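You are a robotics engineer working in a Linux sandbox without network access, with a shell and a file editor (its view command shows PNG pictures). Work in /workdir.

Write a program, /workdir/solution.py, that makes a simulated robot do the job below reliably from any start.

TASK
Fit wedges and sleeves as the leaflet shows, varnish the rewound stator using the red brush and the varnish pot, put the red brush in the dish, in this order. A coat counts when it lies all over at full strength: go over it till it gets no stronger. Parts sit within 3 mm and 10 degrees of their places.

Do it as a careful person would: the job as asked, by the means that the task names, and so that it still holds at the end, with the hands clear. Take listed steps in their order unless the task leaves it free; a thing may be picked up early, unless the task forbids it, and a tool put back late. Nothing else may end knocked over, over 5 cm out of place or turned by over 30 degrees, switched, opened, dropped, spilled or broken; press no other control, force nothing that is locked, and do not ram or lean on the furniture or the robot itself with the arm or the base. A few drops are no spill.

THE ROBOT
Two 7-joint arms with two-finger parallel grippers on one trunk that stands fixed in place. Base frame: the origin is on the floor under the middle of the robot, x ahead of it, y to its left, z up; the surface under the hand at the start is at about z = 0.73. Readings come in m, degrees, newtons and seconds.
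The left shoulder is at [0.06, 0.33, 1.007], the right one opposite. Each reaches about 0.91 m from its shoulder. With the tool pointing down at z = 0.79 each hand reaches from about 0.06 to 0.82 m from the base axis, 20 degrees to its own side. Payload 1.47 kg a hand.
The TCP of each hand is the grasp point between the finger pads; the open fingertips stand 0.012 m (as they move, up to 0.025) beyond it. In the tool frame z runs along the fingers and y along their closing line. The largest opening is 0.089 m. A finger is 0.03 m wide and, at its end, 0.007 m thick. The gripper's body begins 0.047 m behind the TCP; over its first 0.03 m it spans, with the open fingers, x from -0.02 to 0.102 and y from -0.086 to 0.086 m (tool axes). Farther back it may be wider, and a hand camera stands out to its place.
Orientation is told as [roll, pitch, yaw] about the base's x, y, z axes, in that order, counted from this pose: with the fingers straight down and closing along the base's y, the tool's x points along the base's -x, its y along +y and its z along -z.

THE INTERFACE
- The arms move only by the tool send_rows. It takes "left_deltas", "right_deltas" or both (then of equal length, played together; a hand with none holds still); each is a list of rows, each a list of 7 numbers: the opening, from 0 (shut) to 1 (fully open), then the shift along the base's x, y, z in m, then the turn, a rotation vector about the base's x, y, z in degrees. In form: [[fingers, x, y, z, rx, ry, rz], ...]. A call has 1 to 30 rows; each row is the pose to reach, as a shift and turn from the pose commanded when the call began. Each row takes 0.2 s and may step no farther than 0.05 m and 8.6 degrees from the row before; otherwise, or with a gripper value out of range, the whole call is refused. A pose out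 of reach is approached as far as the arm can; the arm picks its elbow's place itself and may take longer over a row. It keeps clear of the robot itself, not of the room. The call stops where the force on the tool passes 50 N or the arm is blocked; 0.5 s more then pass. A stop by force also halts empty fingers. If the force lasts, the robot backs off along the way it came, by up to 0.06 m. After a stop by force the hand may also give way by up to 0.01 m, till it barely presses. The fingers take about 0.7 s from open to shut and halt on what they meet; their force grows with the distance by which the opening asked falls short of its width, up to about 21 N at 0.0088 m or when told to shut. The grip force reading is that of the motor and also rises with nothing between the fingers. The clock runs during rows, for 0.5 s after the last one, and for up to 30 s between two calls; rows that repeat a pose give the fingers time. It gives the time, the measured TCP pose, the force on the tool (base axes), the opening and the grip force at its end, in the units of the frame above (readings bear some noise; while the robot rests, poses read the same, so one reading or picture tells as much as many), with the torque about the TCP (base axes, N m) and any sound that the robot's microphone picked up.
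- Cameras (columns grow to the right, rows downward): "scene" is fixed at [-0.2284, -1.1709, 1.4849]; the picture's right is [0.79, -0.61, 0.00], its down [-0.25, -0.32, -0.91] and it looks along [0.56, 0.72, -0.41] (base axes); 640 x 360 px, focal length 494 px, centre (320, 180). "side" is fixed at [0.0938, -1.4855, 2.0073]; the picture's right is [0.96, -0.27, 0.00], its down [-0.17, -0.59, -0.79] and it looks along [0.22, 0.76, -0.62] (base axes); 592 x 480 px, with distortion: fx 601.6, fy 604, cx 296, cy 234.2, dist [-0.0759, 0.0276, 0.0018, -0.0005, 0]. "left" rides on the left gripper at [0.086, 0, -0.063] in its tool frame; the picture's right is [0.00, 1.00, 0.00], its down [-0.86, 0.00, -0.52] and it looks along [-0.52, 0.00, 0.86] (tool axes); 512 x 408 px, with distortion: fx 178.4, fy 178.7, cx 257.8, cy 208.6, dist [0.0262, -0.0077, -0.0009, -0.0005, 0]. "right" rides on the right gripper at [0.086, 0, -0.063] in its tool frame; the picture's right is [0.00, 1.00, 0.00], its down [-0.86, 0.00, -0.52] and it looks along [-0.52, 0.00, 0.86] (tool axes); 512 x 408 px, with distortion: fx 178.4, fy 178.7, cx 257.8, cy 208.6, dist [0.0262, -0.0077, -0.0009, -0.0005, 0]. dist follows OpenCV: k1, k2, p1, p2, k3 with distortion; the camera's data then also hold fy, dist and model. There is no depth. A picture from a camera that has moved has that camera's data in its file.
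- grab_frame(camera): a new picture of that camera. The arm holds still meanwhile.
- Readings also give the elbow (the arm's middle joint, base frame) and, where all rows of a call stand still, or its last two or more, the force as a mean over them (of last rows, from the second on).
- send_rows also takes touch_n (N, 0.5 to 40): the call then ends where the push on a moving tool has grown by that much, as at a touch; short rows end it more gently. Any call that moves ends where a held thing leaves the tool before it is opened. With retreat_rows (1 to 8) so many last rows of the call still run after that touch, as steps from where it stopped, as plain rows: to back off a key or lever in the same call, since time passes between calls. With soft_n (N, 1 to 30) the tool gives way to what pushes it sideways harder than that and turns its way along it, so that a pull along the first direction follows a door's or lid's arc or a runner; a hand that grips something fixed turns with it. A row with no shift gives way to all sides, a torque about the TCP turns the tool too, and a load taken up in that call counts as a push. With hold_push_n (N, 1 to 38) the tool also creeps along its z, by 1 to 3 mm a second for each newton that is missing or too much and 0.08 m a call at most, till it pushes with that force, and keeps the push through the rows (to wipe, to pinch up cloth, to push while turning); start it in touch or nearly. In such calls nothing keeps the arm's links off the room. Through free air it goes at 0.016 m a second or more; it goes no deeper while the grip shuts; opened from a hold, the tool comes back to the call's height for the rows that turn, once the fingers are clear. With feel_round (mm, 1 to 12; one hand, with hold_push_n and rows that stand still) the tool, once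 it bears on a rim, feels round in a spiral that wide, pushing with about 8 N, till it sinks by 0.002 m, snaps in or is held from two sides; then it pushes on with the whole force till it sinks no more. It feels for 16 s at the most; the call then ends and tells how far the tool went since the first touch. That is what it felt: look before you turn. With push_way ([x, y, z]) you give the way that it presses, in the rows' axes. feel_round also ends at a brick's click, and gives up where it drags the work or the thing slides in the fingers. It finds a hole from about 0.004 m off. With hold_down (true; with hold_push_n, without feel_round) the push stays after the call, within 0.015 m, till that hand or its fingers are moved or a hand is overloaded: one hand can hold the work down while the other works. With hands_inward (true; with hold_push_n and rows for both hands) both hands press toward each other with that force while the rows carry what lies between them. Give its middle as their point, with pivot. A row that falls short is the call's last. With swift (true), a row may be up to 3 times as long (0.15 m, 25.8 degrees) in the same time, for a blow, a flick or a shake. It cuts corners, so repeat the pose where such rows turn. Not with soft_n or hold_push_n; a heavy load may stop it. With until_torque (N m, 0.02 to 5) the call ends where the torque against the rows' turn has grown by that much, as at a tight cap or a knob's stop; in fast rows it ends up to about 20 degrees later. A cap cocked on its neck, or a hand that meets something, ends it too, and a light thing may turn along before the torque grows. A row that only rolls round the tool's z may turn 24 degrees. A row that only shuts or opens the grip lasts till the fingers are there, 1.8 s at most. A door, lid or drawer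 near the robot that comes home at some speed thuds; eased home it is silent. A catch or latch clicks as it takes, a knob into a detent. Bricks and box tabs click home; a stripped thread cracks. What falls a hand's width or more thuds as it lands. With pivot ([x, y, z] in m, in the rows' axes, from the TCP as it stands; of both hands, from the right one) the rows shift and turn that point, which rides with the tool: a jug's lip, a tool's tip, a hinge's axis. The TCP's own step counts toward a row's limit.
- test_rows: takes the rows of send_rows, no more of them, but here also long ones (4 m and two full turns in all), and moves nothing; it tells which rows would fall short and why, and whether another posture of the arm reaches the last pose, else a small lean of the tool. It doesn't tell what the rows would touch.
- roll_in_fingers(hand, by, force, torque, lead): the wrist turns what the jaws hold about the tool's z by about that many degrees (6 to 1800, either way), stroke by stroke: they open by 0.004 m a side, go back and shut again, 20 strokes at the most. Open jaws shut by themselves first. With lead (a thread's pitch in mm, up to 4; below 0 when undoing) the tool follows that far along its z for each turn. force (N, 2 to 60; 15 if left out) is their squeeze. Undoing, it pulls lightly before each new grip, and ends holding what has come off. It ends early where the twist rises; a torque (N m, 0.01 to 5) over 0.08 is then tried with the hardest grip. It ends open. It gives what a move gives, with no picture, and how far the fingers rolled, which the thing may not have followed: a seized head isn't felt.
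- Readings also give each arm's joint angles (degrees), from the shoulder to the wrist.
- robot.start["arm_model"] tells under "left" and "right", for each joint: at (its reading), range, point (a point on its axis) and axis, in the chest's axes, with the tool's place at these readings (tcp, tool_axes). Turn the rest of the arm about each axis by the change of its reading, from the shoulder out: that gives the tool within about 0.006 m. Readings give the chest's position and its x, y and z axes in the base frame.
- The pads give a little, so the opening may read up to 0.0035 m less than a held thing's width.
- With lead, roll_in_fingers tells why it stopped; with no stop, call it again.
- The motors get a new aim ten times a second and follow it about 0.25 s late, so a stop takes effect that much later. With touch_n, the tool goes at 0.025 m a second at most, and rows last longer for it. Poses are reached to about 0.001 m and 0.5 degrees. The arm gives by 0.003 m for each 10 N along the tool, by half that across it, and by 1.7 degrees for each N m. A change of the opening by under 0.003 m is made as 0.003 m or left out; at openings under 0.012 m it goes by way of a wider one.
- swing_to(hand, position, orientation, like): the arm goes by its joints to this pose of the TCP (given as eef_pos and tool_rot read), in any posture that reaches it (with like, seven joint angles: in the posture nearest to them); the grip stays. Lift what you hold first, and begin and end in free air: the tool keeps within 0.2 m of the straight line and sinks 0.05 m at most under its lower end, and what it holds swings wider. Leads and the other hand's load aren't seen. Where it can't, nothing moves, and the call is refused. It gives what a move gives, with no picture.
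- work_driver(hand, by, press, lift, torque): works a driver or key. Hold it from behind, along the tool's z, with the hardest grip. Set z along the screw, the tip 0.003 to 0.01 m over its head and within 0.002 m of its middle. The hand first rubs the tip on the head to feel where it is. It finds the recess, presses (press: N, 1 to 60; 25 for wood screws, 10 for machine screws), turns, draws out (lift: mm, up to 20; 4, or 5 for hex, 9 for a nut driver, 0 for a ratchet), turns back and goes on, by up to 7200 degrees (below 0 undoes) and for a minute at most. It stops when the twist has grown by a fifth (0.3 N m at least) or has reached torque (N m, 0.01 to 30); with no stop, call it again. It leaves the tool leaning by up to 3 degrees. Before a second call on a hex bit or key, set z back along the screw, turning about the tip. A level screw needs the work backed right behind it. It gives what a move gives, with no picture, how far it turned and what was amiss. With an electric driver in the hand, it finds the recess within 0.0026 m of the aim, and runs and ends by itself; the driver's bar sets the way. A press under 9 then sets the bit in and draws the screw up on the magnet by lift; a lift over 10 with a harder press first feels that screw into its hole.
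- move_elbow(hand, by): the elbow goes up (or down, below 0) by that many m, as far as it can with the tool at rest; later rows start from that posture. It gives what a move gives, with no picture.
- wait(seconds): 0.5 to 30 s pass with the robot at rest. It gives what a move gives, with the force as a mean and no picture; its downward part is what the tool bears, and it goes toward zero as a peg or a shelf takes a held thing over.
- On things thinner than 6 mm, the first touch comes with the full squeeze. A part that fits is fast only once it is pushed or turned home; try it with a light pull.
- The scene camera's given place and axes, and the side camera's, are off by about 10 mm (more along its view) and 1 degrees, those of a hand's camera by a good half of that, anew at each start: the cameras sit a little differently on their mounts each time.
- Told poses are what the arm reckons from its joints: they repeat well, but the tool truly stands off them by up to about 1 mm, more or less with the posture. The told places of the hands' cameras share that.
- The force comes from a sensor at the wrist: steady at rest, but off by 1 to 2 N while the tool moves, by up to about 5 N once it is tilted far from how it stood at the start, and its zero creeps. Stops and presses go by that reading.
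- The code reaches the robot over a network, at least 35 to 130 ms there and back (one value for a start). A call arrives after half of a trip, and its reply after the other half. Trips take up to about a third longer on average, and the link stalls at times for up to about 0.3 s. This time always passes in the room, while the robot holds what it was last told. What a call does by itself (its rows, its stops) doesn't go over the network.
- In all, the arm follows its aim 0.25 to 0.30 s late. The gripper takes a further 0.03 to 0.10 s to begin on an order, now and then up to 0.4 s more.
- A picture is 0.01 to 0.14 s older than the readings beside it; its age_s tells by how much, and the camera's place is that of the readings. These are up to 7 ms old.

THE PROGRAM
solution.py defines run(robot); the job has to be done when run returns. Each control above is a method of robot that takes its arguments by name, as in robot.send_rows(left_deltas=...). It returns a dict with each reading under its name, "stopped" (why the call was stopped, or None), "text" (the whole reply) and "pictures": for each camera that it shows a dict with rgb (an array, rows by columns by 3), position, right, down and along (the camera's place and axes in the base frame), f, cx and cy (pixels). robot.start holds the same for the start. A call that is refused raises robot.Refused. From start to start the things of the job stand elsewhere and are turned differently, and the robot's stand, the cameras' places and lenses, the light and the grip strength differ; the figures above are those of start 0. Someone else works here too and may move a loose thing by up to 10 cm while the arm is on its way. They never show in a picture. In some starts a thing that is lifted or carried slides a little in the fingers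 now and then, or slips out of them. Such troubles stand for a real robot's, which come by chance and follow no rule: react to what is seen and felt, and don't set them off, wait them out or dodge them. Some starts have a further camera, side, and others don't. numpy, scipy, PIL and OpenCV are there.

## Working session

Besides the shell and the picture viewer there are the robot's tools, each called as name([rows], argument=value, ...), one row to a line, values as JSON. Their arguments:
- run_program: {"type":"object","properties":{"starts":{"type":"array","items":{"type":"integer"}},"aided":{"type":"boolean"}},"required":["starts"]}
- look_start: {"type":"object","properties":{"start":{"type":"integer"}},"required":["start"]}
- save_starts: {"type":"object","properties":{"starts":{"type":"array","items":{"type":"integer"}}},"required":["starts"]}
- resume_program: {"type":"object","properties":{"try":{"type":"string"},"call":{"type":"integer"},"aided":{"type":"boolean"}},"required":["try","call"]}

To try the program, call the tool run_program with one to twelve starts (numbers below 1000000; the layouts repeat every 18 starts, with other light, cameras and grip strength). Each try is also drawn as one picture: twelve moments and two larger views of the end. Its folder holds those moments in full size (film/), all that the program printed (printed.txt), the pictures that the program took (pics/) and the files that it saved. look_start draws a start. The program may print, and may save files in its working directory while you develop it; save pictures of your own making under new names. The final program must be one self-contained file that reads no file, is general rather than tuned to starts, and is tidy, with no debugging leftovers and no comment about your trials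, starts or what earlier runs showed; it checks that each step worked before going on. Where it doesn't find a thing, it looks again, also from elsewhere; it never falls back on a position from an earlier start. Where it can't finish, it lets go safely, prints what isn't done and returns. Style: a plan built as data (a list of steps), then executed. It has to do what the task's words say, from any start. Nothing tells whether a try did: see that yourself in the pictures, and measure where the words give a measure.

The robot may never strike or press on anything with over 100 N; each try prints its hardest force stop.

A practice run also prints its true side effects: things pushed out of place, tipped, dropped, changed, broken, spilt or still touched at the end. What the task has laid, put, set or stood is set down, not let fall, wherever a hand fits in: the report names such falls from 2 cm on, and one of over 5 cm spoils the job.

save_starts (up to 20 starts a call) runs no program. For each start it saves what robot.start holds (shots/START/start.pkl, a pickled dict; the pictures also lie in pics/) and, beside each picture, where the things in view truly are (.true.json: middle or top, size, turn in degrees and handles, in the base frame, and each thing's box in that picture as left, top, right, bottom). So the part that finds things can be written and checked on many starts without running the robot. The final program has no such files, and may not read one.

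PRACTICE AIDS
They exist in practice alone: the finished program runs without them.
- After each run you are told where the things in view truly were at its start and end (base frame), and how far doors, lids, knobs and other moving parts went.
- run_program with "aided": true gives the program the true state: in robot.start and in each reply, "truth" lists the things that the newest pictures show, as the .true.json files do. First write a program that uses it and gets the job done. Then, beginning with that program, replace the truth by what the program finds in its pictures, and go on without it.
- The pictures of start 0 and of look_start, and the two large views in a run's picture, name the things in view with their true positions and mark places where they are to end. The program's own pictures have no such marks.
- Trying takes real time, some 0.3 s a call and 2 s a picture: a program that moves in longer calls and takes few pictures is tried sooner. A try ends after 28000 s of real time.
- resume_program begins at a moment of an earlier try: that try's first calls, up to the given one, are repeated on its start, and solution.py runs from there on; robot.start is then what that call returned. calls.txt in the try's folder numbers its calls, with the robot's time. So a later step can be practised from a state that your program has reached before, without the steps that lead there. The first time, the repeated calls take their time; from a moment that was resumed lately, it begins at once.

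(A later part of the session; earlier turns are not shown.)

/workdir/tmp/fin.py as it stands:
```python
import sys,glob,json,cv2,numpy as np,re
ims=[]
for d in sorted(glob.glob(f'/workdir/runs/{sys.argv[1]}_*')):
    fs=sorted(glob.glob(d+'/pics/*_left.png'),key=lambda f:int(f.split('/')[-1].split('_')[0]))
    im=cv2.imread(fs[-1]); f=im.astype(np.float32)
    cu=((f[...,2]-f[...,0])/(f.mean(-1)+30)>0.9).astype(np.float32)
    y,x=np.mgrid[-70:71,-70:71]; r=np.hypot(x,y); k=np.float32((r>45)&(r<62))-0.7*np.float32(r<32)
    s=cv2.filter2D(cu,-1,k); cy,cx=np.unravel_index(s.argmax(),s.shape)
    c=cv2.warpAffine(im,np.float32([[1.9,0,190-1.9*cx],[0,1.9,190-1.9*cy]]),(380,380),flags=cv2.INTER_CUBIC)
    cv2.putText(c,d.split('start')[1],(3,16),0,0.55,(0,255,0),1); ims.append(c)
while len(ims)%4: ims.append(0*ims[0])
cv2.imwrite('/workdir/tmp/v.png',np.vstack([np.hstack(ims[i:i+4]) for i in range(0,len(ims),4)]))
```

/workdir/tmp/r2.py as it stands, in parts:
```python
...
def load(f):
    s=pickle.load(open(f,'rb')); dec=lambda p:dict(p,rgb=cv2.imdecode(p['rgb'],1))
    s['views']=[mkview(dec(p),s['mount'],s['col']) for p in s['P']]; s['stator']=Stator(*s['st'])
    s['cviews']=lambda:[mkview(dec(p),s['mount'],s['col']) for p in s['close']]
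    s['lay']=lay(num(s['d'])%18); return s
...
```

View /workdir/tmp/v.png

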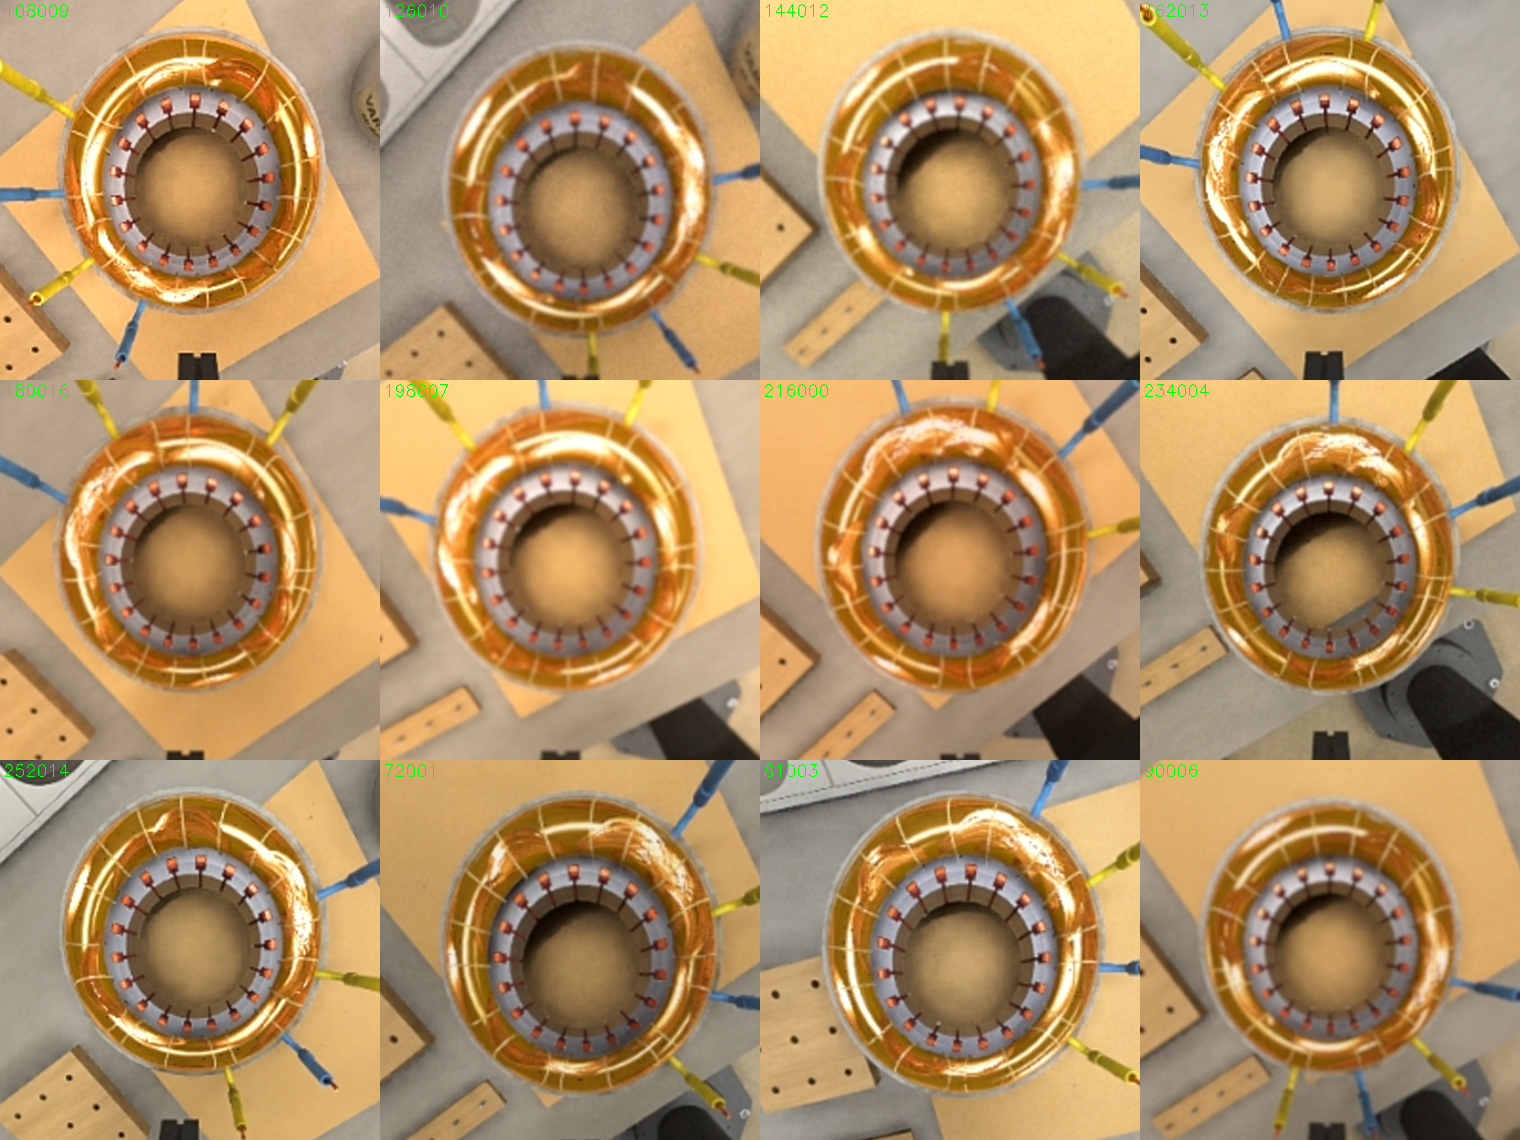

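run_program(starts=[270002,288005,306008,324011,342015,360017,378002,396005,414008,432011,450015,468017])

```text
start 270002: the program ran to its end; ended at 1717 s after 1143 calls; force stops 0; side effects: none; picture: runs/038_start270002/film.png
truly, at the start (base frame, m): slot wedge middle [0.688, 0.381, 0.768], turned 0.0 degrees; slot wedge middle [0.688, 0.345, 0.768], turned 0.0 degrees; slot wedge middle [0.688, 0.309, 0.768], turned 0.0 degrees; slot wedge middle [0.728, 0.381, 0.768], turned 0.0 degrees; slot wedge middle [0.728, 0.345, 0.768], turned 0.0 degrees; yellow sleeve middle [0.55, 0.399, 0.761], turned -90.0 degrees; blue sleeve middle [0.55, 0.327, 0.761], turned -90.0 degrees; yellow sleeve middle [0.55, 0.363, 0.761], turned -90.0 degrees; blue sleeve middle [0.55, 0.291, 0.761], turned -90.0 degrees; red brush middle [0.495, -0.122, 0.737], turned 100.0 degrees; rewound stator middle [0.648, 0.148, 0.812], turned 100.0 degrees; varnish pot middle [0.83, -0.099, 0.761], turned 83.0 degrees; dish top [0.651, -0.173, 0.734], turned -79.0 degrees
truly, at the end (base frame, m): slot wedge middle [0.683, 0.105, 0.795], turned -60.0 degrees; slot wedge middle [0.705, 0.168, 0.795], turned 20.0 degrees; slot wedge middle [0.648, 0.099, 0.795], turned -100.0 degrees; slot wedge middle [0.605, 0.15, 0.795], turned -5.0 degrees; slot wedge middle [0.618, 0.117, 0.795], turned 41.0 degrees; slot wedge middle [0.705, 0.133, 0.795], turned -20.0 degrees; slot wedge middle [0.617, 0.183, 0.795], turned -41.0 degrees; slot wedge middle [0.648, 0.201, 0.795], turned -80.0 degrees; slot wedge middle [0.683, 0.195, 0.795], turned 59.0 degrees; yellow sleeve middle [0.569, 0.219, 0.856], turned 2.0 degrees; blue sleeve middle [0.598, 0.055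, 0.856], turned -164.0 degrees; yellow sleeve middle [0.557, 0.101, 0.856], turned -13.0 degrees; blue sleeve middle [0.546, 0.162, 0.856], turned -148.0 degrees; red brush middle [0.658, -0.171, 0.741], turned -168.0 degrees; rewound stator middle [0.648, 0.148, 0.812], turned 100.0 degrees; varnish pot middle [0.83, -0.099, 0.761], turned 83.0 degrees
Done.

start 288005: the program ran to its end; ended at 1530 s after 1069 calls; force stops 0; side effects: none; picture: runs/038_start288005/film.png
truly, at the start (base frame, m): slot wedge middle [0.588, 0.181, 0.768], turned 0.0 degrees; slot wedge middle [0.588, 0.145, 0.768], turned 0.0 degrees; slot wedge middle [0.588, 0.109, 0.768], turned 0.0 degrees; slot wedge middle [0.628, 0.181, 0.768], turned 0.0 degrees; slot wedge middle [0.628, 0.145, 0.768], turned 0.0 degrees; yellow sleeve middle [0.45, 0.199, 0.761], turned -90.0 degrees; blue sleeve middle [0.45, 0.127, 0.761], turned -90.0 degrees; yellow sleeve middle [0.45, 0.163, 0.761], turned -90.0 degrees; blue sleeve middle [0.45, 0.091, 0.761], turned -90.0 degrees; red brush middle [0.359, 0.047, 0.737], turned -96.0 degrees; rewound stator middle [0.611, -0.037, 0.812], turned 106.0 degrees; varnish pot middle [0.413, -0.356, 0.761], turned -16.0 degrees; dish top [0.633, -0.392, 0.734], turned -66.0 degrees
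truly, at the end (base frame, m): slot wedge middle [0.569, -0.039, 0.795], turned 6.0 degrees; slot wedge middle [0.578, -0.006, 0.795], turned -33.0 degrees; slot wedge middle [0.606, 0.015, 0.795], turned -72.0 degrees; slot wedge middle [0.65, -0.076, 0.795], turned -56.0 degrees; slot wedge middle [0.67, -0.046, 0.795], turned -14.0 degrees; slot wedge middle [0.641, 0.013, 0.795], turned 64.0 degrees; slot wedge middle [0.617, -0.086, 0.795], turned -92.0 degrees; slot wedge middle [0.584, -0.071, 0.795], turned 49.0 degrees; slot wedge middle [0.666, -0.011, 0.795], turned 29.0 degrees; yellow sleeve middle [0.525, 0.025, 0.856], turned 132.0 degrees; blue sleeve middle [0.509, -0.034, 0.856], turned -167.0 degrees; yellow sleeve middle [0.525, -0.093, 0.856], turned -132.0 degrees; blue sleeve middle [0.572, -0.135, 0.856], turned 155.0 degrees; red brush middle [0.638, -0.391, 0.741], turned -156.0 degrees; rewound stator middle [0.611, -0.037, 0.812], turned 106.0 degrees; varnish pot middle [0.413, -0.356, 0.761], turned -16.0 degrees
Done.

start 306008: the program ran to its end; ended at 1521 s after 1076 calls; force stops 0; side effects: none; picture: runs/038_start306008/film.png
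truly, at the start (base frame, m): slot wedge middle [0.688, 0.245, 0.768], turned 0.0 degrees; slot wedge middle [0.688, 0.209, 0.768], turned 0.0 degrees; slot wedge middle [0.728, 0.281, 0.768], turned 0.0 degrees; slot wedge middle [0.728, 0.245, 0.768], turned 0.0 degrees; yellow sleeve middle [0.55, 0.299, 0.761], turned -90.0 degrees; blue sleeve middle [0.55, 0.227, 0.761], turned -90.0 degrees; yellow sleeve middle [0.55, 0.263, 0.761], turned -90.0 degrees; blue sleeve middle [0.55, 0.191, 0.761], turned -90.0 degrees; red brush middle [0.588, -0.297, 0.737], turned -84.0 degrees; rewound stator middle [0.542, 0.005, 0.812], turned -173.0 degrees; varnish pot middle [0.783, -0.199, 0.761], turned 165.0 degrees; dish top [0.74, -0.353, 0.734], turned -114.0 degrees
truly, at the end (base frame, m): slot wedge middle [0.587, 0.038, 0.795], turned 28.0 degrees; slot wedge middle [0.526, 0.063, 0.795], turned -70.0 degrees; slot wedge middle [0.561, 0.062, 0.795], turned 67.0 degrees; slot wedge middle [0.538, -0.037, 0.795], turned -94.0 degrees; slot wedge middle [0.572, -0.027, 0.795], turned -57.0 degrees; slot wedge middle [0.592, 0.003, 0.795], turned -14.0 degrees; slot wedge middle [0.506, -0.023, 0.795], turned 47.0 degrees; slot wedge middle [0.49, 0.008, 0.795], turned 7.0 degrees; yellow sleeve middle [0.585, -0.088, 0.856], turned 157.0 degrees; blue sleeve middle [0.524, -0.096, 0.856], turned -52.0 degrees; yellow sleeve middle [0.468, -0.07, 0.856], turned -30.0 degrees; blue sleeve middle [0.634, -0.05, 0.856], turned 161.0 degrees; red brush middle [0.746, -0.356, 0.741], turned 156.0 degrees; rewound stator middle [0.542, 0.005, 0.812], turned -173.0 degrees; varnish pot middle [0.783, -0.199, 0.761], turned 165.0 degrees; dish top [0.74, -0.353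, 0.734], turned -114.0 degrees
Done.

start 324011: the program ran to its end; ended at 1516 s after 1049 calls; force stops 0; side effects: none; picture: runs/038_start324011/film.png
truly, at the start (base frame, m): slot wedge middle [0.642, 0.231, 0.768], turned 0.0 degrees; slot wedge middle [0.688, 0.231, 0.768], turned 0.0 degrees; slot wedge middle [0.688, 0.195, 0.768], turned 0.0 degrees; slot wedge middle [0.728, 0.231, 0.768], turned 0.0 degrees; slot wedge middle [0.728, 0.195, 0.768], turned 0.0 degrees; yellow sleeve middle [0.55, 0.249, 0.761], turned -90.0 degrees; blue sleeve middle [0.55, 0.177, 0.761], turned -90.0 degrees; yellow sleeve middle [0.55, 0.213, 0.761], turned -90.0 degrees; blue sleeve middle [0.55, 0.141, 0.761], turned -90.0 degrees; red brush middle [0.511, -0.349, 0.737], turned 117.0 degrees; rewound stator middle [0.725, 0.008, 0.812], turned -167.0 degrees; varnish pot middle [0.638, -0.295, 0.761], turned -66.0 degrees; dish top [0.674, -0.43, 0.734], turned -90.0 degrees
truly, at the end (base frame, m): slot wedge middle [0.766, 0.045, 0.795], turned 33.0 degrees; slot wedge middle [0.673, 0.005, 0.795], turned 10.0 degrees; slot wedge middle [0.726, -0.034, 0.795], turned 92.0 degrees; slot wedge middle [0.703, 0.064, 0.795], turned -67.0 degrees; slot wedge middle [0.677, 0.041, 0.795], turned -27.0 degrees; slot wedge middle [0.738, 0.067, 0.795], turned 77.0 degrees; slot wedge middle [0.774, 0.011, 0.795], turned -1.0 degrees; slot wedge middle [0.758, -0.021, 0.795], turned -47.0 degrees; slot wedge middle [0.692, -0.024, 0.795], turned 53.0 degrees; yellow sleeve middle [0.778, -0.08, 0.856], turned 136.0 degrees; blue sleeve middle [0.82, -0.038, 0.856], turned -167.0 degrees; yellow sleeve middle [0.659, -0.074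, 0.856], turned 166.0 degrees; blue sleeve middle [0.717, -0.094, 0.856], turned -163.0 degrees; red brush middle [0.681, -0.429, 0.741], turned 180.0 degrees; rewound stator middle [0.725, 0.008, 0.812], turned -167.0 degrees; varnish pot middle [0.638, -0.295, 0.761], turned -66.0 degrees
Done.

start 342015: the program ran to its end; ended at 1512 s after 1054 calls; force stops 0; side effects: none; picture: runs/038_start342015/film.png
truly, at the start (base frame, m): slot wedge middle [0.542, 0.231, 0.768], turned 0.0 degrees; slot wedge middle [0.588, 0.231, 0.768], turned 0.0 degrees; slot wedge middle [0.588, 0.195, 0.768], turned 0.0 degrees; slot wedge middle [0.588, 0.159, 0.768], turned 0.0 degrees; slot wedge middle [0.628, 0.231, 0.768], turned 0.0 degrees; slot wedge middle [0.628, 0.195, 0.768], turned 0.0 degrees; yellow sleeve middle [0.45, 0.249, 0.761], turned -90.0 degrees; blue sleeve middle [0.45, 0.177, 0.761], turned -90.0 degrees; yellow sleeve middle [0.45, 0.213, 0.761], turned -90.0 degrees; blue sleeve middle [0.45, 0.141, 0.761], turned -90.0 degrees; red brush middle [0.412, -0.265, 0.737], turned 117.0 degrees; rewound stator middle [0.532, -0.025, 0.812], turned -109.0 degrees; varnish pot middle [0.703, -0.249, 0.761], turned 115.0 degrees; dish top [0.607, -0.402, 0.734], turned -70.0 degrees
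truly, at the end (base frame, m): slot wedge middle [0.472, -0.014, 0.795], turned 171.0 degrees; slot wedge middle [0.489, 0.017, 0.795], turned -48.0 degrees; slot wedge middle [0.522, 0.03, 0.795], turned -89.0 degrees; slot wedge middle [0.568, -0.047, 0.795], turned -29.0 degrees; slot wedge middle [0.573, -0.012, 0.795], turned 11.0 degrees; slot wedge middle [0.555, 0.018, 0.795], turned 47.0 degrees; slot wedge middle [0.541, -0.07, 0.795], turned -72.0 degrees; slot wedge middle [0.507, -0.07, 0.795], turned -109.0 degrees; slot wedge middle [0.479, -0.049, 0.795], turned 32.0 degrees; yellow sleeve middle [0.635, -0.028, 0.856], turned 132.0 degrees; blue sleeve middle [0.621, 0.032, 0.856], turned -160.0 degrees; yellow sleeve middle [0.566, -0.125, 0.856], turned 152.0 degrees; blue sleeve middle [0.615, -0.086, 0.856], turned 158.0 degrees; red brush middle [0.609, -0.4, 0.741], turned -160.0 degrees; rewound stator middle [0.532, -0.025, 0.812], turned -109.0 degrees; varnish pot middle [0.703, -0.249, 0.761], turned 115.0 degrees
Done.

start 360017: the program ran to its end; ended at 1493 s after 1051 calls; force stops 0; side effects: none; picture: runs/038_start360017/film.png
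truly, at the start (base frame, m): slot wedge middle [0.592, 0.231, 0.768], turned 0.0 degrees; slot wedge middle [0.592, 0.195, 0.768], turned 0.0 degrees; slot wedge middle [0.592, 0.159, 0.768], turned 0.0 degrees; slot wedge middle [0.638, 0.231, 0.768], turned 0.0 degrees; slot wedge middle [0.638, 0.195, 0.768], turned 0.0 degrees; slot wedge middle [0.638, 0.159, 0.768], turned 0.0 degrees; slot wedge middle [0.678, 0.231, 0.768], turned 0.0 degrees; slot wedge middle [0.678, 0.195, 0.768], turned 0.0 degrees; slot wedge middle [0.672, 0.159, 0.768], turned 0.0 degrees; yellow sleeve middle [0.5, 0.249, 0.761], turned -90.0 degrees; blue sleeve middle [0.5, 0.177, 0.761], turned -90.0 degrees; yellow sleeve middle [0.5, 0.213, 0.761], turned -90.0 degrees; blue sleeve middle [0.5, 0.141, 0.761], turned -90.0 degrees; red brush middle [0.549, -0.274, 0.737], turned -153.0 degrees; rewound stator middle [0.661, -0.004, 0.812], turned -1.0 degrees; varnish pot middle [0.707, -0.26, 0.761], turned -170.0 degrees
truly, at the end (base frame, m): slot wedge middle [0.634, -0.057, 0.795], turned -122.0 degrees; slot wedge middle [0.701, 0.018, 0.795], turned 41.0 degrees; slot wedge middle [0.637, 0.031, 0.795], turned -62.0 degrees; slot wedge middle [0.613, 0.005, 0.795], turned -26.0 degrees; slot wedge middle [0.612, -0.03, 0.795], turned 20.0 degrees; slot wedge middle [0.671, 0.037, 0.795], turned 79.0 degrees; slot wedge middle [0.7, -0.048, 0.795], turned -37.0 degrees; slot wedge middle [0.713, -0.015, 0.795], turned -2.0 degrees; slot wedge middle [0.669, -0.065, 0.795], turned 99.0 degrees; yellow sleeve middle [0.746, 0.059, 0.856], turned -65.0 degrees; blue sleeve middle [0.58, 0.063, 0.856], turned -163.0 degrees; yellow sleeve middle [0.634, 0.095, 0.856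], turned 178.0 degrees; blue sleeve middle [0.695, 0.093, 0.856], turned -179.0 degrees; red brush middle [0.647, -0.426, 0.741], turned -160.0 degrees; rewound stator middle [0.661, -0.004, 0.812], turned -1.0 degrees; varnish pot middle [0.707, -0.26, 0.761], turned -170.0 degrees
Done.

start 378002: the program ran to its end; ended at 1548 s after 1070 calls; force stops 0; side effects: none; picture: runs/038_start378002/film.png
truly, at the start (base frame, m): slot wedge middle [0.642, 0.345, 0.768], turned 0.0 degrees; slot wedge middle [0.688, 0.381, 0.768], turned 0.0 degrees; slot wedge middle [0.688, 0.345, 0.768], turned 0.0 degrees; slot wedge middle [0.688, 0.309, 0.768], turned 0.0 degrees; slot wedge middle [0.728, 0.381, 0.768], turned 0.0 degrees; slot wedge middle [0.728, 0.345, 0.768], turned 0.0 degrees; yellow sleeve middle [0.55, 0.399, 0.761], turned -90.0 degrees; blue sleeve middle [0.55, 0.327, 0.761], turned -90.0 degrees; yellow sleeve middle [0.55, 0.363, 0.761], turned -90.0 degrees; blue sleeve middle [0.55, 0.291, 0.761], turned -90.0 degrees; red brush middle [0.495, -0.122, 0.737], turned 100.0 degrees; rewound stator middle [0.648, 0.149, 0.812], turned 100.0 degrees; varnish pot middle [0.83, -0.099, 0.761], turned 83.0 degrees; dish top [0.651, -0.173, 0.734], turned -79.0 degrees
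truly, at the end (base frame, m): slot wedge middle [0.683, 0.105, 0.795], turned -60.0 degrees; slot wedge middle [0.705, 0.168, 0.795], turned 18.0 degrees; slot wedge middle [0.683, 0.195, 0.795], turned 60.0 degrees; slot wedge middle [0.618, 0.118, 0.795], turned 40.0 degrees; slot wedge middle [0.705, 0.132, 0.795], turned -21.0 degrees; slot wedge middle [0.648, 0.099, 0.795], turned -99.0 degrees; slot wedge middle [0.606, 0.15, 0.795], turned 0.0 degrees; slot wedge middle [0.617, 0.183, 0.795], turned -41.0 degrees; slot wedge middle [0.648, 0.201, 0.795], turned -80.0 degrees; yellow sleeve middle [0.569, 0.219, 0.856], turned 0.0 degrees; blue sleeve middle [0.545, 0.161, 0.856], turned -6.0 degrees; yellow sleeve middle [0.556, 0.101, 0.856], turned -12.0 degrees; blue sleeve middle [0.598, 0.054, 0.856], turned -158.0 degrees; red brush middle [0.656, -0.172, 0.741], turned -168.0 degrees; rewound stator middle [0.648, 0.149, 0.812], turned 100.0 degrees; varnish pot middle [0.83, -0.099, 0.761], turned 83.0 degrees
Done.

start 396005: the program ran to its end; ended at 1460 s after 1052 calls; force stops 0; side effects: none; picture: runs/038_start396005/film.png
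truly, at the start (base frame, m): slot wedge middle [0.542, 0.181, 0.768], turned 0.0 degrees; slot wedge middle [0.542, 0.145, 0.768], turned 0.0 degrees; slot wedge middle [0.588, 0.181, 0.768], turned 0.0 degrees; slot wedge middle [0.588, 0.145, 0.768], turned 0.0 degrees; slot wedge middle [0.588, 0.109, 0.768], turned 0.0 degrees; slot wedge middle [0.628, 0.181, 0.768], turned 0.0 degrees; slot wedge middle [0.628, 0.145, 0.768], turned 0.0 degrees; yellow sleeve middle [0.45, 0.199, 0.761], turned -90.0 degrees; blue sleeve middle [0.45, 0.127, 0.761], turned -90.0 degrees; yellow sleeve middle [0.45, 0.163, 0.761], turned -90.0 degrees; blue sleeve middle [0.45, 0.091, 0.761], turned -90.0 degrees; red brush middle [0.359, 0.047, 0.737], turned -96.0 degrees; rewound stator middle [0.611, -0.037, 0.812], turned 106.0 degrees; varnish pot middle [0.413, -0.356, 0.761], turned -16.0 degrees; dish top [0.633, -0.392, 0.734], turned -66.0 degrees
truly, at the end (base frame, m): slot wedge middle [0.617, -0.085, 0.795], turned -93.0 degrees; slot wedge middle [0.585, -0.071, 0.795], turned 45.0 degrees; slot wedge middle [0.569, -0.04, 0.795], turned 6.0 degrees; slot wedge middle [0.65, -0.076, 0.795], turned -58.0 degrees; slot wedge middle [0.67, -0.046, 0.795], turned -14.0 degrees; slot wedge middle [0.641, 0.013, 0.795], turned 62.0 degrees; slot wedge middle [0.605, 0.015, 0.795], turned -78.0 degrees; slot wedge middle [0.577, -0.006, 0.795], turned -34.0 degrees; slot wedge middle [0.666, -0.012, 0.795], turned 24.0 degrees; yellow sleeve middle [0.525, 0.025, 0.856], turned 136.0 degrees; blue sleeve middle [0.508, -0.033, 0.856], turned -172.0 degrees; yellow sleeve middle [0.525, -0.093, 0.856], turned -133.0 degrees; blue sleeve middle [0.57, -0.135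, 0.856], turned 155.0 degrees; red brush middle [0.635, -0.39, 0.741], turned -156.0 degrees; rewound stator middle [0.611, -0.037, 0.812], turned 106.0 degrees; varnish pot middle [0.413, -0.356, 0.761], turned -16.0 degrees
Done.

start 414008: the program ran to its end; ended at 1673 s after 1161 calls; force stops 0; side effects: none; picture: runs/038_start414008/film.png
truly, at the start (base frame, m): slot wedge middle [0.688, 0.245, 0.768], turned 0.0 degrees; slot wedge middle [0.688, 0.209, 0.768], turned 0.0 degrees; slot wedge middle [0.728, 0.281, 0.768], turned 0.0 degrees; slot wedge middle [0.728, 0.245, 0.768], turned 0.0 degrees; slot wedge middle [0.722, 0.209, 0.768], turned 0.0 degrees; yellow sleeve middle [0.55, 0.299, 0.761], turned -90.0 degrees; blue sleeve middle [0.55, 0.227, 0.761], turned -90.0 degrees; yellow sleeve middle [0.55, 0.263, 0.761], turned -90.0 degrees; blue sleeve middle [0.55, 0.191, 0.761], turned -90.0 degrees; red brush middle [0.588, -0.297, 0.737], turned -84.0 degrees; rewound stator middle [0.542, 0.005, 0.812], turned -173.0 degrees; varnish pot middle [0.783, -0.2, 0.761], turned 165.0 degrees; dish top [0.74, -0.353, 0.734], turned -114.0 degrees
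truly, at the end (base frame, m): slot wedge middle [0.587, 0.037, 0.795], turned 28.0 degrees; slot wedge middle [0.526, 0.063, 0.795], turned -74.0 degrees; slot wedge middle [0.561, 0.061, 0.795], turned 71.0 degrees; slot wedge middle [0.572, -0.027, 0.795], turned -54.0 degrees; slot wedge middle [0.538, -0.038, 0.795], turned -92.0 degrees; slot wedge middle [0.591, 0.002, 0.795], turned -17.0 degrees; slot wedge middle [0.506, -0.024, 0.795], turned 47.0 degrees; slot wedge middle [0.49, 0.007, 0.795], turned 7.0 degrees; slot wedge middle [0.498, 0.042, 0.795], turned -32.0 degrees; yellow sleeve middle [0.585, -0.089, 0.856], turned 158.0 degrees; blue sleeve middle [0.523, -0.097, 0.856], turned -58.0 degrees; yellow sleeve middle [0.468, -0.071, 0.856], turned -175.0 degrees; blue sleeve middle [0.633, -0.051, 0.856], turned 163.0 degrees; red brush middle [0.744, -0.356, 0.741], turned 156.0 degrees; rewound stator middle [0.542, 0.004, 0.812], turned -173.0 degrees; varnish pot middle [0.783, -0.2, 0.761], turned 165.0 degrees
Done.

start 432011: the program ran to its end; ended at 1486 s after 1043 calls; force stops 0; side effects: none; picture: runs/038_start432011/film.png
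truly, at the start (base frame, m): slot wedge middle [0.642, 0.231, 0.768], turned 0.0 degrees; slot wedge middle [0.642, 0.195, 0.768], turned 0.0 degrees; slot wedge middle [0.642, 0.159, 0.768], turned 0.0 degrees; slot wedge middle [0.688, 0.231, 0.768], turned 0.0 degrees; slot wedge middle [0.688, 0.195, 0.768], turned 0.0 degrees; slot wedge middle [0.688, 0.159, 0.768], turned 0.0 degrees; slot wedge middle [0.728, 0.231, 0.768], turned 0.0 degrees; slot wedge middle [0.728, 0.195, 0.768], turned 0.0 degrees; slot wedge middle [0.722, 0.159, 0.768], turned 0.0 degrees; yellow sleeve middle [0.55, 0.249, 0.761], turned -90.0 degrees; blue sleeve middle [0.55, 0.177, 0.761], turned -90.0 degrees; yellow sleeve middle [0.55, 0.213, 0.761], turned -90.0 degrees; blue sleeve middle [0.55, 0.141, 0.761], turned -90.0 degrees; red brush middle [0.511, -0.349, 0.737], turned 117.0 degrees; rewound stator middle [0.725, 0.008, 0.812], turned -167.0 degrees; varnish pot middle [0.638, -0.295, 0.761], turned -66.0 degrees
truly, at the end (base frame, m): slot wedge middle [0.726, -0.034, 0.795], turned 93.0 degrees; slot wedge middle [0.673, 0.006, 0.795], turned 17.0 degrees; slot wedge middle [0.766, 0.046, 0.795], turned 35.0 degrees; slot wedge middle [0.758, -0.02, 0.795], turned -46.0 degrees; slot wedge middle [0.677, 0.04, 0.795], turned -32.0 degrees; slot wedge middle [0.692, -0.024, 0.795], turned 57.0 degrees; slot wedge middle [0.774, 0.011, 0.795], turned -9.0 degrees; slot wedge middle [0.703, 0.065, 0.795], turned -69.0 degrees; slot wedge middle [0.738, 0.067, 0.795], turned 73.0 degrees; yellow sleeve middle [0.778, -0.08, 0.856], turned 138.0 degrees; blue sleeve middle [0.718, -0.094, 0.856], turned -75.0 degrees; yellow sleeve middle [0.659, -0.074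, 0.856], turned -49.0 degrees; blue sleeve middle [0.821, -0.036, 0.856], turned -159.0 degrees; red brush middle [0.678, -0.434, 0.741], turned 177.0 degrees; rewound stator middle [0.725, 0.008, 0.812], turned -167.0 degrees; varnish pot middle [0.638, -0.295, 0.761], turned -66.0 degrees
Done.

start 450015: the program ran to its end; ended at 1554 s after 1110 calls; force stops 0; side effects: none; picture: runs/038_start450015/film.png
truly, at the start (base frame, m): slot wedge middle [0.542, 0.231, 0.768], turned 0.0 degrees; slot wedge middle [0.542, 0.195, 0.768], turned 0.0 degrees; slot wedge middle [0.542, 0.159, 0.768], turned 0.0 degrees; slot wedge middle [0.588, 0.231, 0.768], turned 0.0 degrees; slot wedge middle [0.588, 0.195, 0.768], turned 0.0 degrees; slot wedge middle [0.588, 0.159, 0.768], turned 0.0 degrees; slot wedge middle [0.628, 0.231, 0.768], turned 0.0 degrees; slot wedge middle [0.628, 0.195, 0.768], turned 0.0 degrees; yellow sleeve middle [0.45, 0.249, 0.761], turned -90.0 degrees; blue sleeve middle [0.45, 0.177, 0.761], turned -90.0 degrees; yellow sleeve middle [0.45, 0.213, 0.761], turned -90.0 degrees; blue sleeve middle [0.45, 0.141, 0.761], turned -90.0 degrees; red brush middle [0.412, -0.265, 0.737], turned 118.0 degrees; rewound stator middle [0.532, -0.025, 0.812], turned -109.0 degrees; varnish pot middle [0.703, -0.249, 0.761], turned 115.0 degrees; dish top [0.607, -0.402, 0.734], turned -70.0 degrees
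truly, at the end (base frame, m): slot wedge middle [0.489, 0.017, 0.795], turned 129.0 degrees; slot wedge middle [0.472, -0.014, 0.795], turned -9.0 degrees; slot wedge middle [0.522, 0.03, 0.795], turned -87.0 degrees; slot wedge middle [0.573, -0.012, 0.795], turned 11.0 degrees; slot wedge middle [0.568, -0.046, 0.795], turned -29.0 degrees; slot wedge middle [0.555, 0.018, 0.795], turned 56.0 degrees; slot wedge middle [0.542, -0.07, 0.795], turned -69.0 degrees; slot wedge middle [0.506, -0.071, 0.795], turned -109.0 degrees; slot wedge middle [0.479, -0.048, 0.795], turned 32.0 degrees; yellow sleeve middle [0.634, -0.028, 0.856], turned 130.0 degrees; blue sleeve middle [0.621, 0.034, 0.856], turned -158.0 degrees; yellow sleeve middle [0.566, -0.125, 0.856], turned 151.0 degrees; blue sleeve middle [0.614, -0.086, 0.856], turned 160.0 degrees; red brush middle [0.616, -0.4, 0.741], turned -160.0 degrees; rewound stator middle [0.532, -0.025, 0.812], turned -109.0 degrees; varnish pot middle [0.703, -0.249, 0.761], turned 115.0 degrees
Done.

start 468017: the program ran to its end; ended at 1526 s after 1035 calls; force stops 0; side effects: none; picture: runs/038_start468017/film.png
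truly, at the start (base frame, m): slot wedge middle [0.592, 0.231, 0.768], turned 0.0 degrees; slot wedge middle [0.592, 0.195, 0.768], turned 0.0 degrees; slot wedge middle [0.592, 0.159, 0.768], turned 0.0 degrees; slot wedge middle [0.638, 0.231, 0.768], turned 0.0 degrees; slot wedge middle [0.638, 0.195, 0.768], turned 0.0 degrees; slot wedge middle [0.638, 0.159, 0.768], turned 0.0 degrees; slot wedge middle [0.678, 0.231, 0.768], turned 0.0 degrees; slot wedge middle [0.678, 0.195, 0.768], turned 0.0 degrees; yellow sleeve middle [0.5, 0.249, 0.761], turned -90.0 degrees; blue sleeve middle [0.5, 0.177, 0.761], turned -90.0 degrees; yellow sleeve middle [0.5, 0.213, 0.761], turned -90.0 degrees; blue sleeve middle [0.5, 0.141, 0.761], turned -90.0 degrees; red brush middle [0.549, -0.274, 0.737], turned -153.0 degrees; rewound stator middle [0.661, -0.004, 0.812], turned -1.0 degrees; varnish pot middle [0.707, -0.26, 0.761], turned -170.0 degrees; dish top [0.644, -0.426, 0.734], turned -69.0 degrees
truly, at the end (base frame, m): slot wedge middle [0.701, 0.018, 0.795], turned 38.0 degrees; slot wedge middle [0.634, -0.058, 0.795], turned 58.0 degrees; slot wedge middle [0.636, 0.031, 0.795], turned -61.0 degrees; slot wedge middle [0.613, 0.005, 0.795], turned -23.0 degrees; slot wedge middle [0.612, -0.03, 0.795], turned 22.0 degrees; slot wedge middle [0.671, 0.037, 0.795], turned 76.0 degrees; slot wedge middle [0.7, -0.048, 0.795], turned -44.0 degrees; slot wedge middle [0.713, -0.015, 0.795], turned -2.0 degrees; slot wedge middle [0.668, -0.065, 0.795], turned 100.0 degrees; yellow sleeve middle [0.746, 0.059, 0.856], turned -70.0 degrees; blue sleeve middle [0.58, 0.064, 0.856], turned -161.0 degrees; yellow sleeve middle [0.633, 0.094, 0.856], turned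 -38.0 degrees; blue sleeve middle [0.695, 0.093, 0.856], turned 174.0 degrees; red brush middle [0.647, -0.426, 0.741], turned -159.0 degrees; rewound stator middle [0.661, -0.004, 0.812], turned -1.0 degrees; varnish pot middle [0.707, -0.26, 0.761], turned -170.0 degrees
Done.
```

```bash
cd /workdir/tmp; python fin.py 038; cat ../runs/03[78]_*/printed.txt | sort | uniq -c; cmp ../solution.py ../old/final_v1.py && echo same
```

```text
     24 Done.
same
```

View /workdir/tmp/v.png

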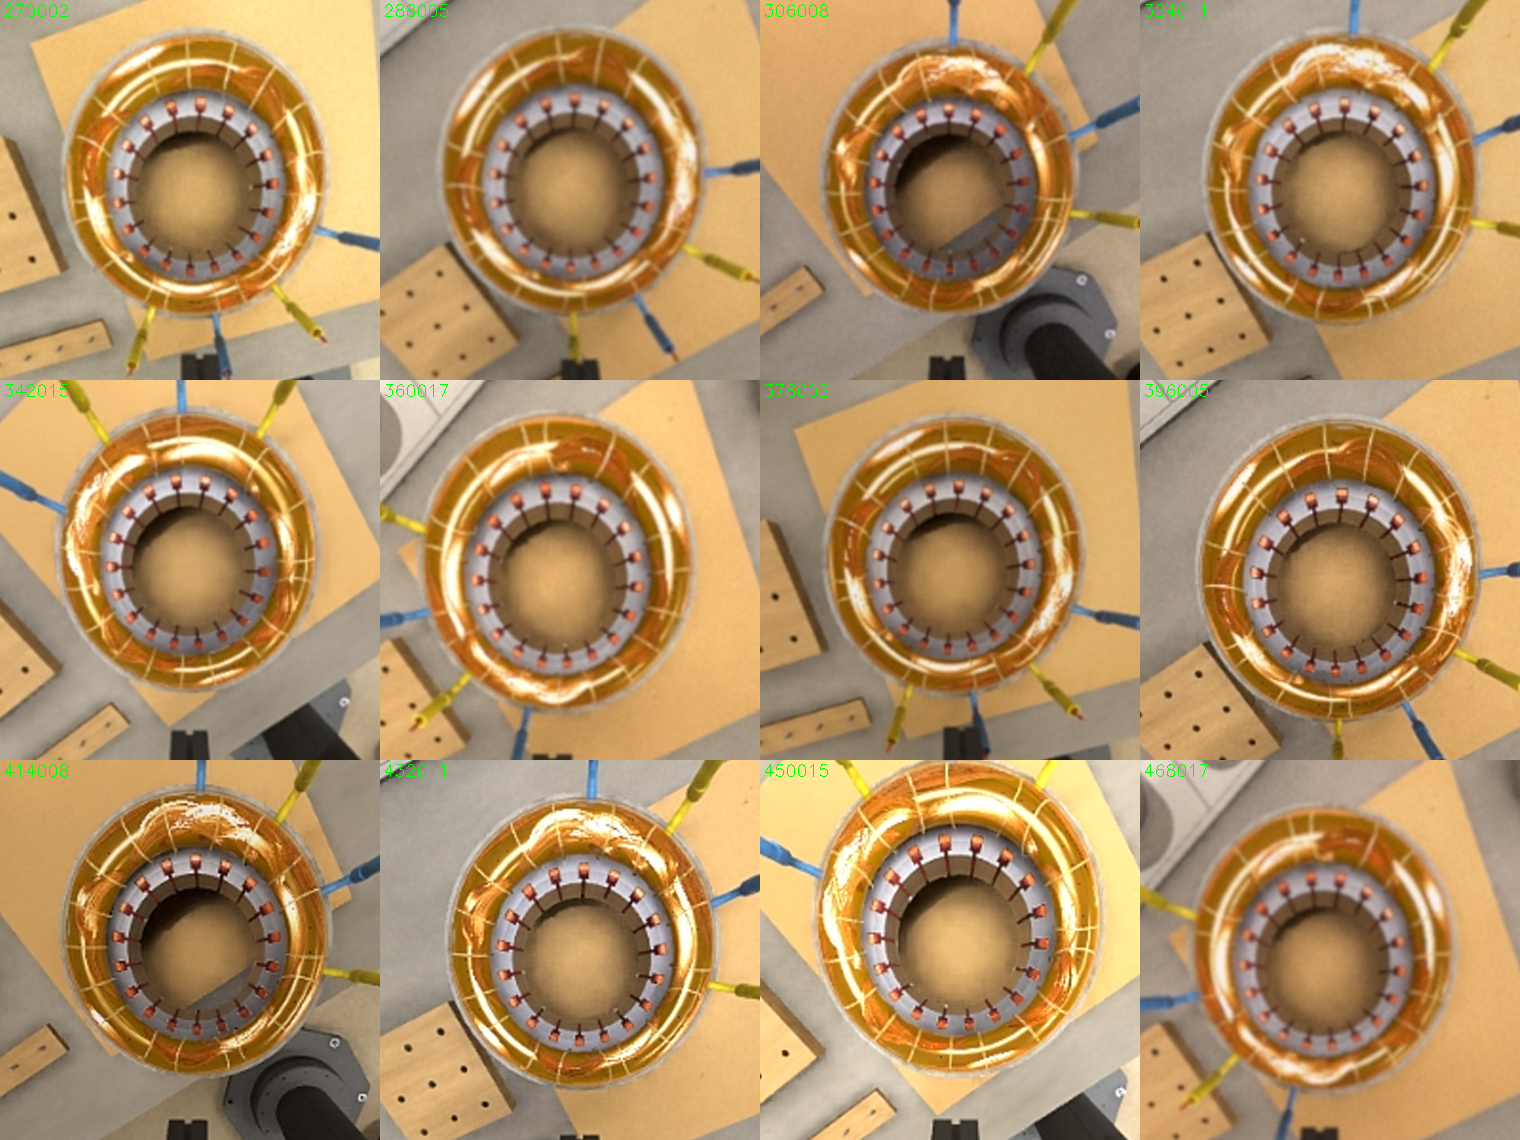

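```bash
cd /workdir/tmp; cat > fin2.py <<'E'
import glob,json,cv2,numpy as np
rows=[]
for d in ('038_start396005','038_start414008'):
    fs=sorted(glob.glob(f'/workdir/runs/{d}/pics/*_left.png'),key=lambda f:int(f.split('/')[-1].split('_')[0]))
    P=lambda f:np.array(json.load(open(f[:-3]+'json'))['position'])
    same=[f for f in fs if np.linalg.norm(P(f)-P(fs[-1]))<0.004]
    im=cv2.imread(fs[-1]); f=im.astype(np.float32)
    cu=((f[...,2]-f[...,0])/(f.mean(-1)+30)>0.9).astype(np.float32)
    y,x=np.mgrid[-70:71,-70:71]; r=np.hypot(x,y); k=np.float32((r>45)&(r<62))-0.7*np.float32(r<32)
    s=cv2.filter2D(cu,-1,k); cy,cx=np.unravel_index(s.argmax(),s.shape)
    print([g.split('/')[-1] for g in same]); same=same[:3]+same[-1:]
    rows.append(np.hstack([cv2.warpAffine(cv2.imread(g),np.float32([[2,0,165-2*cx],[0,2,165-2*cy]]),(330,330),flags=cv2.INTER_CUBIC) for g in same]))
cv2.imwrite('v.png',np.vstack(rows))
E
python fin2.py
```

```text
['696_left.png', '858_left.png', '965_left.png', '1074_left.png']
['815_left.png', '971_left.png', '1078_left.png', '1183_left.png']
```

View /workdir/tmp/v.png

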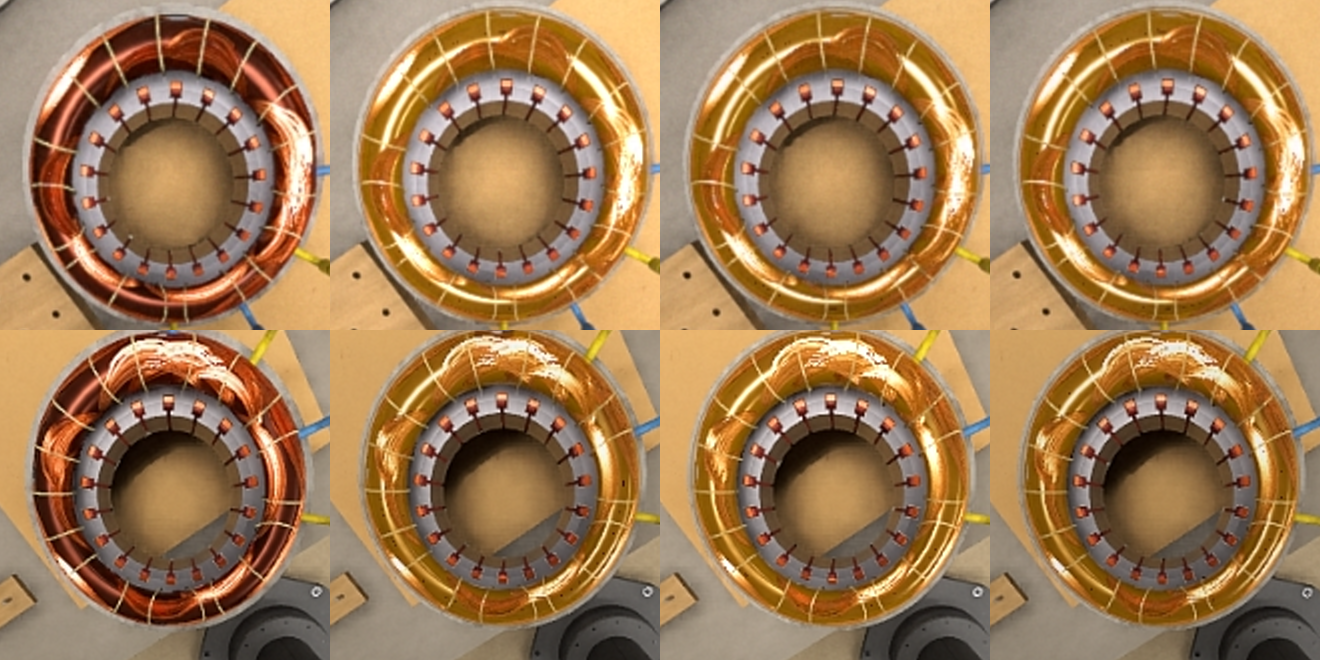

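```bash
cd /workdir; grep -nEi "open\(|pickle|truth|imwrite|imread|debug|trial|run [0-9]|start [0-9]|layout|todo|sleep" solution.py; grep -n "print(\|^import\|^from" solution.py; tail -58 solution.py; cmp solution.py runs/038_start468017/solution.py && echo "identical to the tried file"
```

```text
7:from collections import namedtuple
9:import cv2
10:import numpy as np
11:from numpy.lib.stride_tricks import sliding_window_view
12:from scipy.optimize import least_squares, linear_sum_assignment
13:from scipy.spatial.transform import Rotation
1589:            print(f"{step.name}: {trouble}")
1601:        print(f"The {worker.arm.side} hand stays where it is: {trouble}")
1614:        print("Not done:", ", ".join(step.name for step in plan))
1616:        print("Done.")
        if not lies_in(self.places[BRUSH], self.places[DISH]):
            raise self.miss(BRUSH)


# ------------------------------------------------------------------- the plan
Step = namedtuple("Step", "name action arguments", defaults=[()])
TRIES = 5


def make_plan(fitter, painter):
    slots = range(0, SLOT_COUNT, 2)
    plan = [Step("take the right hand aside", painter.park), Step("take the left hand aside", fitter.park),
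            Step("find the stator", fitter.find_stator), Step("adjust the right camera", painter.prepare)]
    plan += [Step(f"fit wedge {count + 1}", fitter.fit, (WEDGE, slots[count:])) for count in range(len(slots))]
    for colour, kind in SLEEVES.items():
        leads = [angle for angle, lead_colour in LEADS if lead_colour == colour]
        plan += [Step(f"fit {kind.name} {count + 1}", fitter.fit, (kind, leads[count:])) for count in range(len(leads))]
    return plan + [Step("varnish the coils", painter.varnish), Step("put the brush in the dish", painter.put_away),
                   Step("take the right hand clear", painter.park), Step("take the left hand clear", fitter.park)]


def attempt(step, workers):
    """Tries a step till it has worked; after a trouble, both hands first get out of the way."""
    for count in range(TRIES):
        try:
            for worker in workers if count else ():
                worker.park()
            step.action(*step.arguments)
            return True
        except Trouble as trouble:
            print(f"{step.name}: {trouble}")
    return False


def give_up(worker):
    """Lets go of what the hand holds, and takes it aside."""
    try:
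        worker.park()
        if worker.hold:
            worker.let_go()
            worker.park()
    except Trouble as trouble:
        print(f"The {worker.arm.side} hand stays where it is: {trouble}")


def run(robot):
    bench = Bench()
    fitter = Fitter(Arm(robot, "left"), bench)
    painter = Painter(Arm(robot, "right"), bench, fitter)
    plan = make_plan(fitter, painter)
    while plan and attempt(plan[0], (painter, fitter)):
        plan.pop(0)
    if plan:
        give_up(painter)
        give_up(fitter)
        print("Not done:", ", ".join(step.name for step in plan))
    else:
        print("Done.")
identical to the tried file
```

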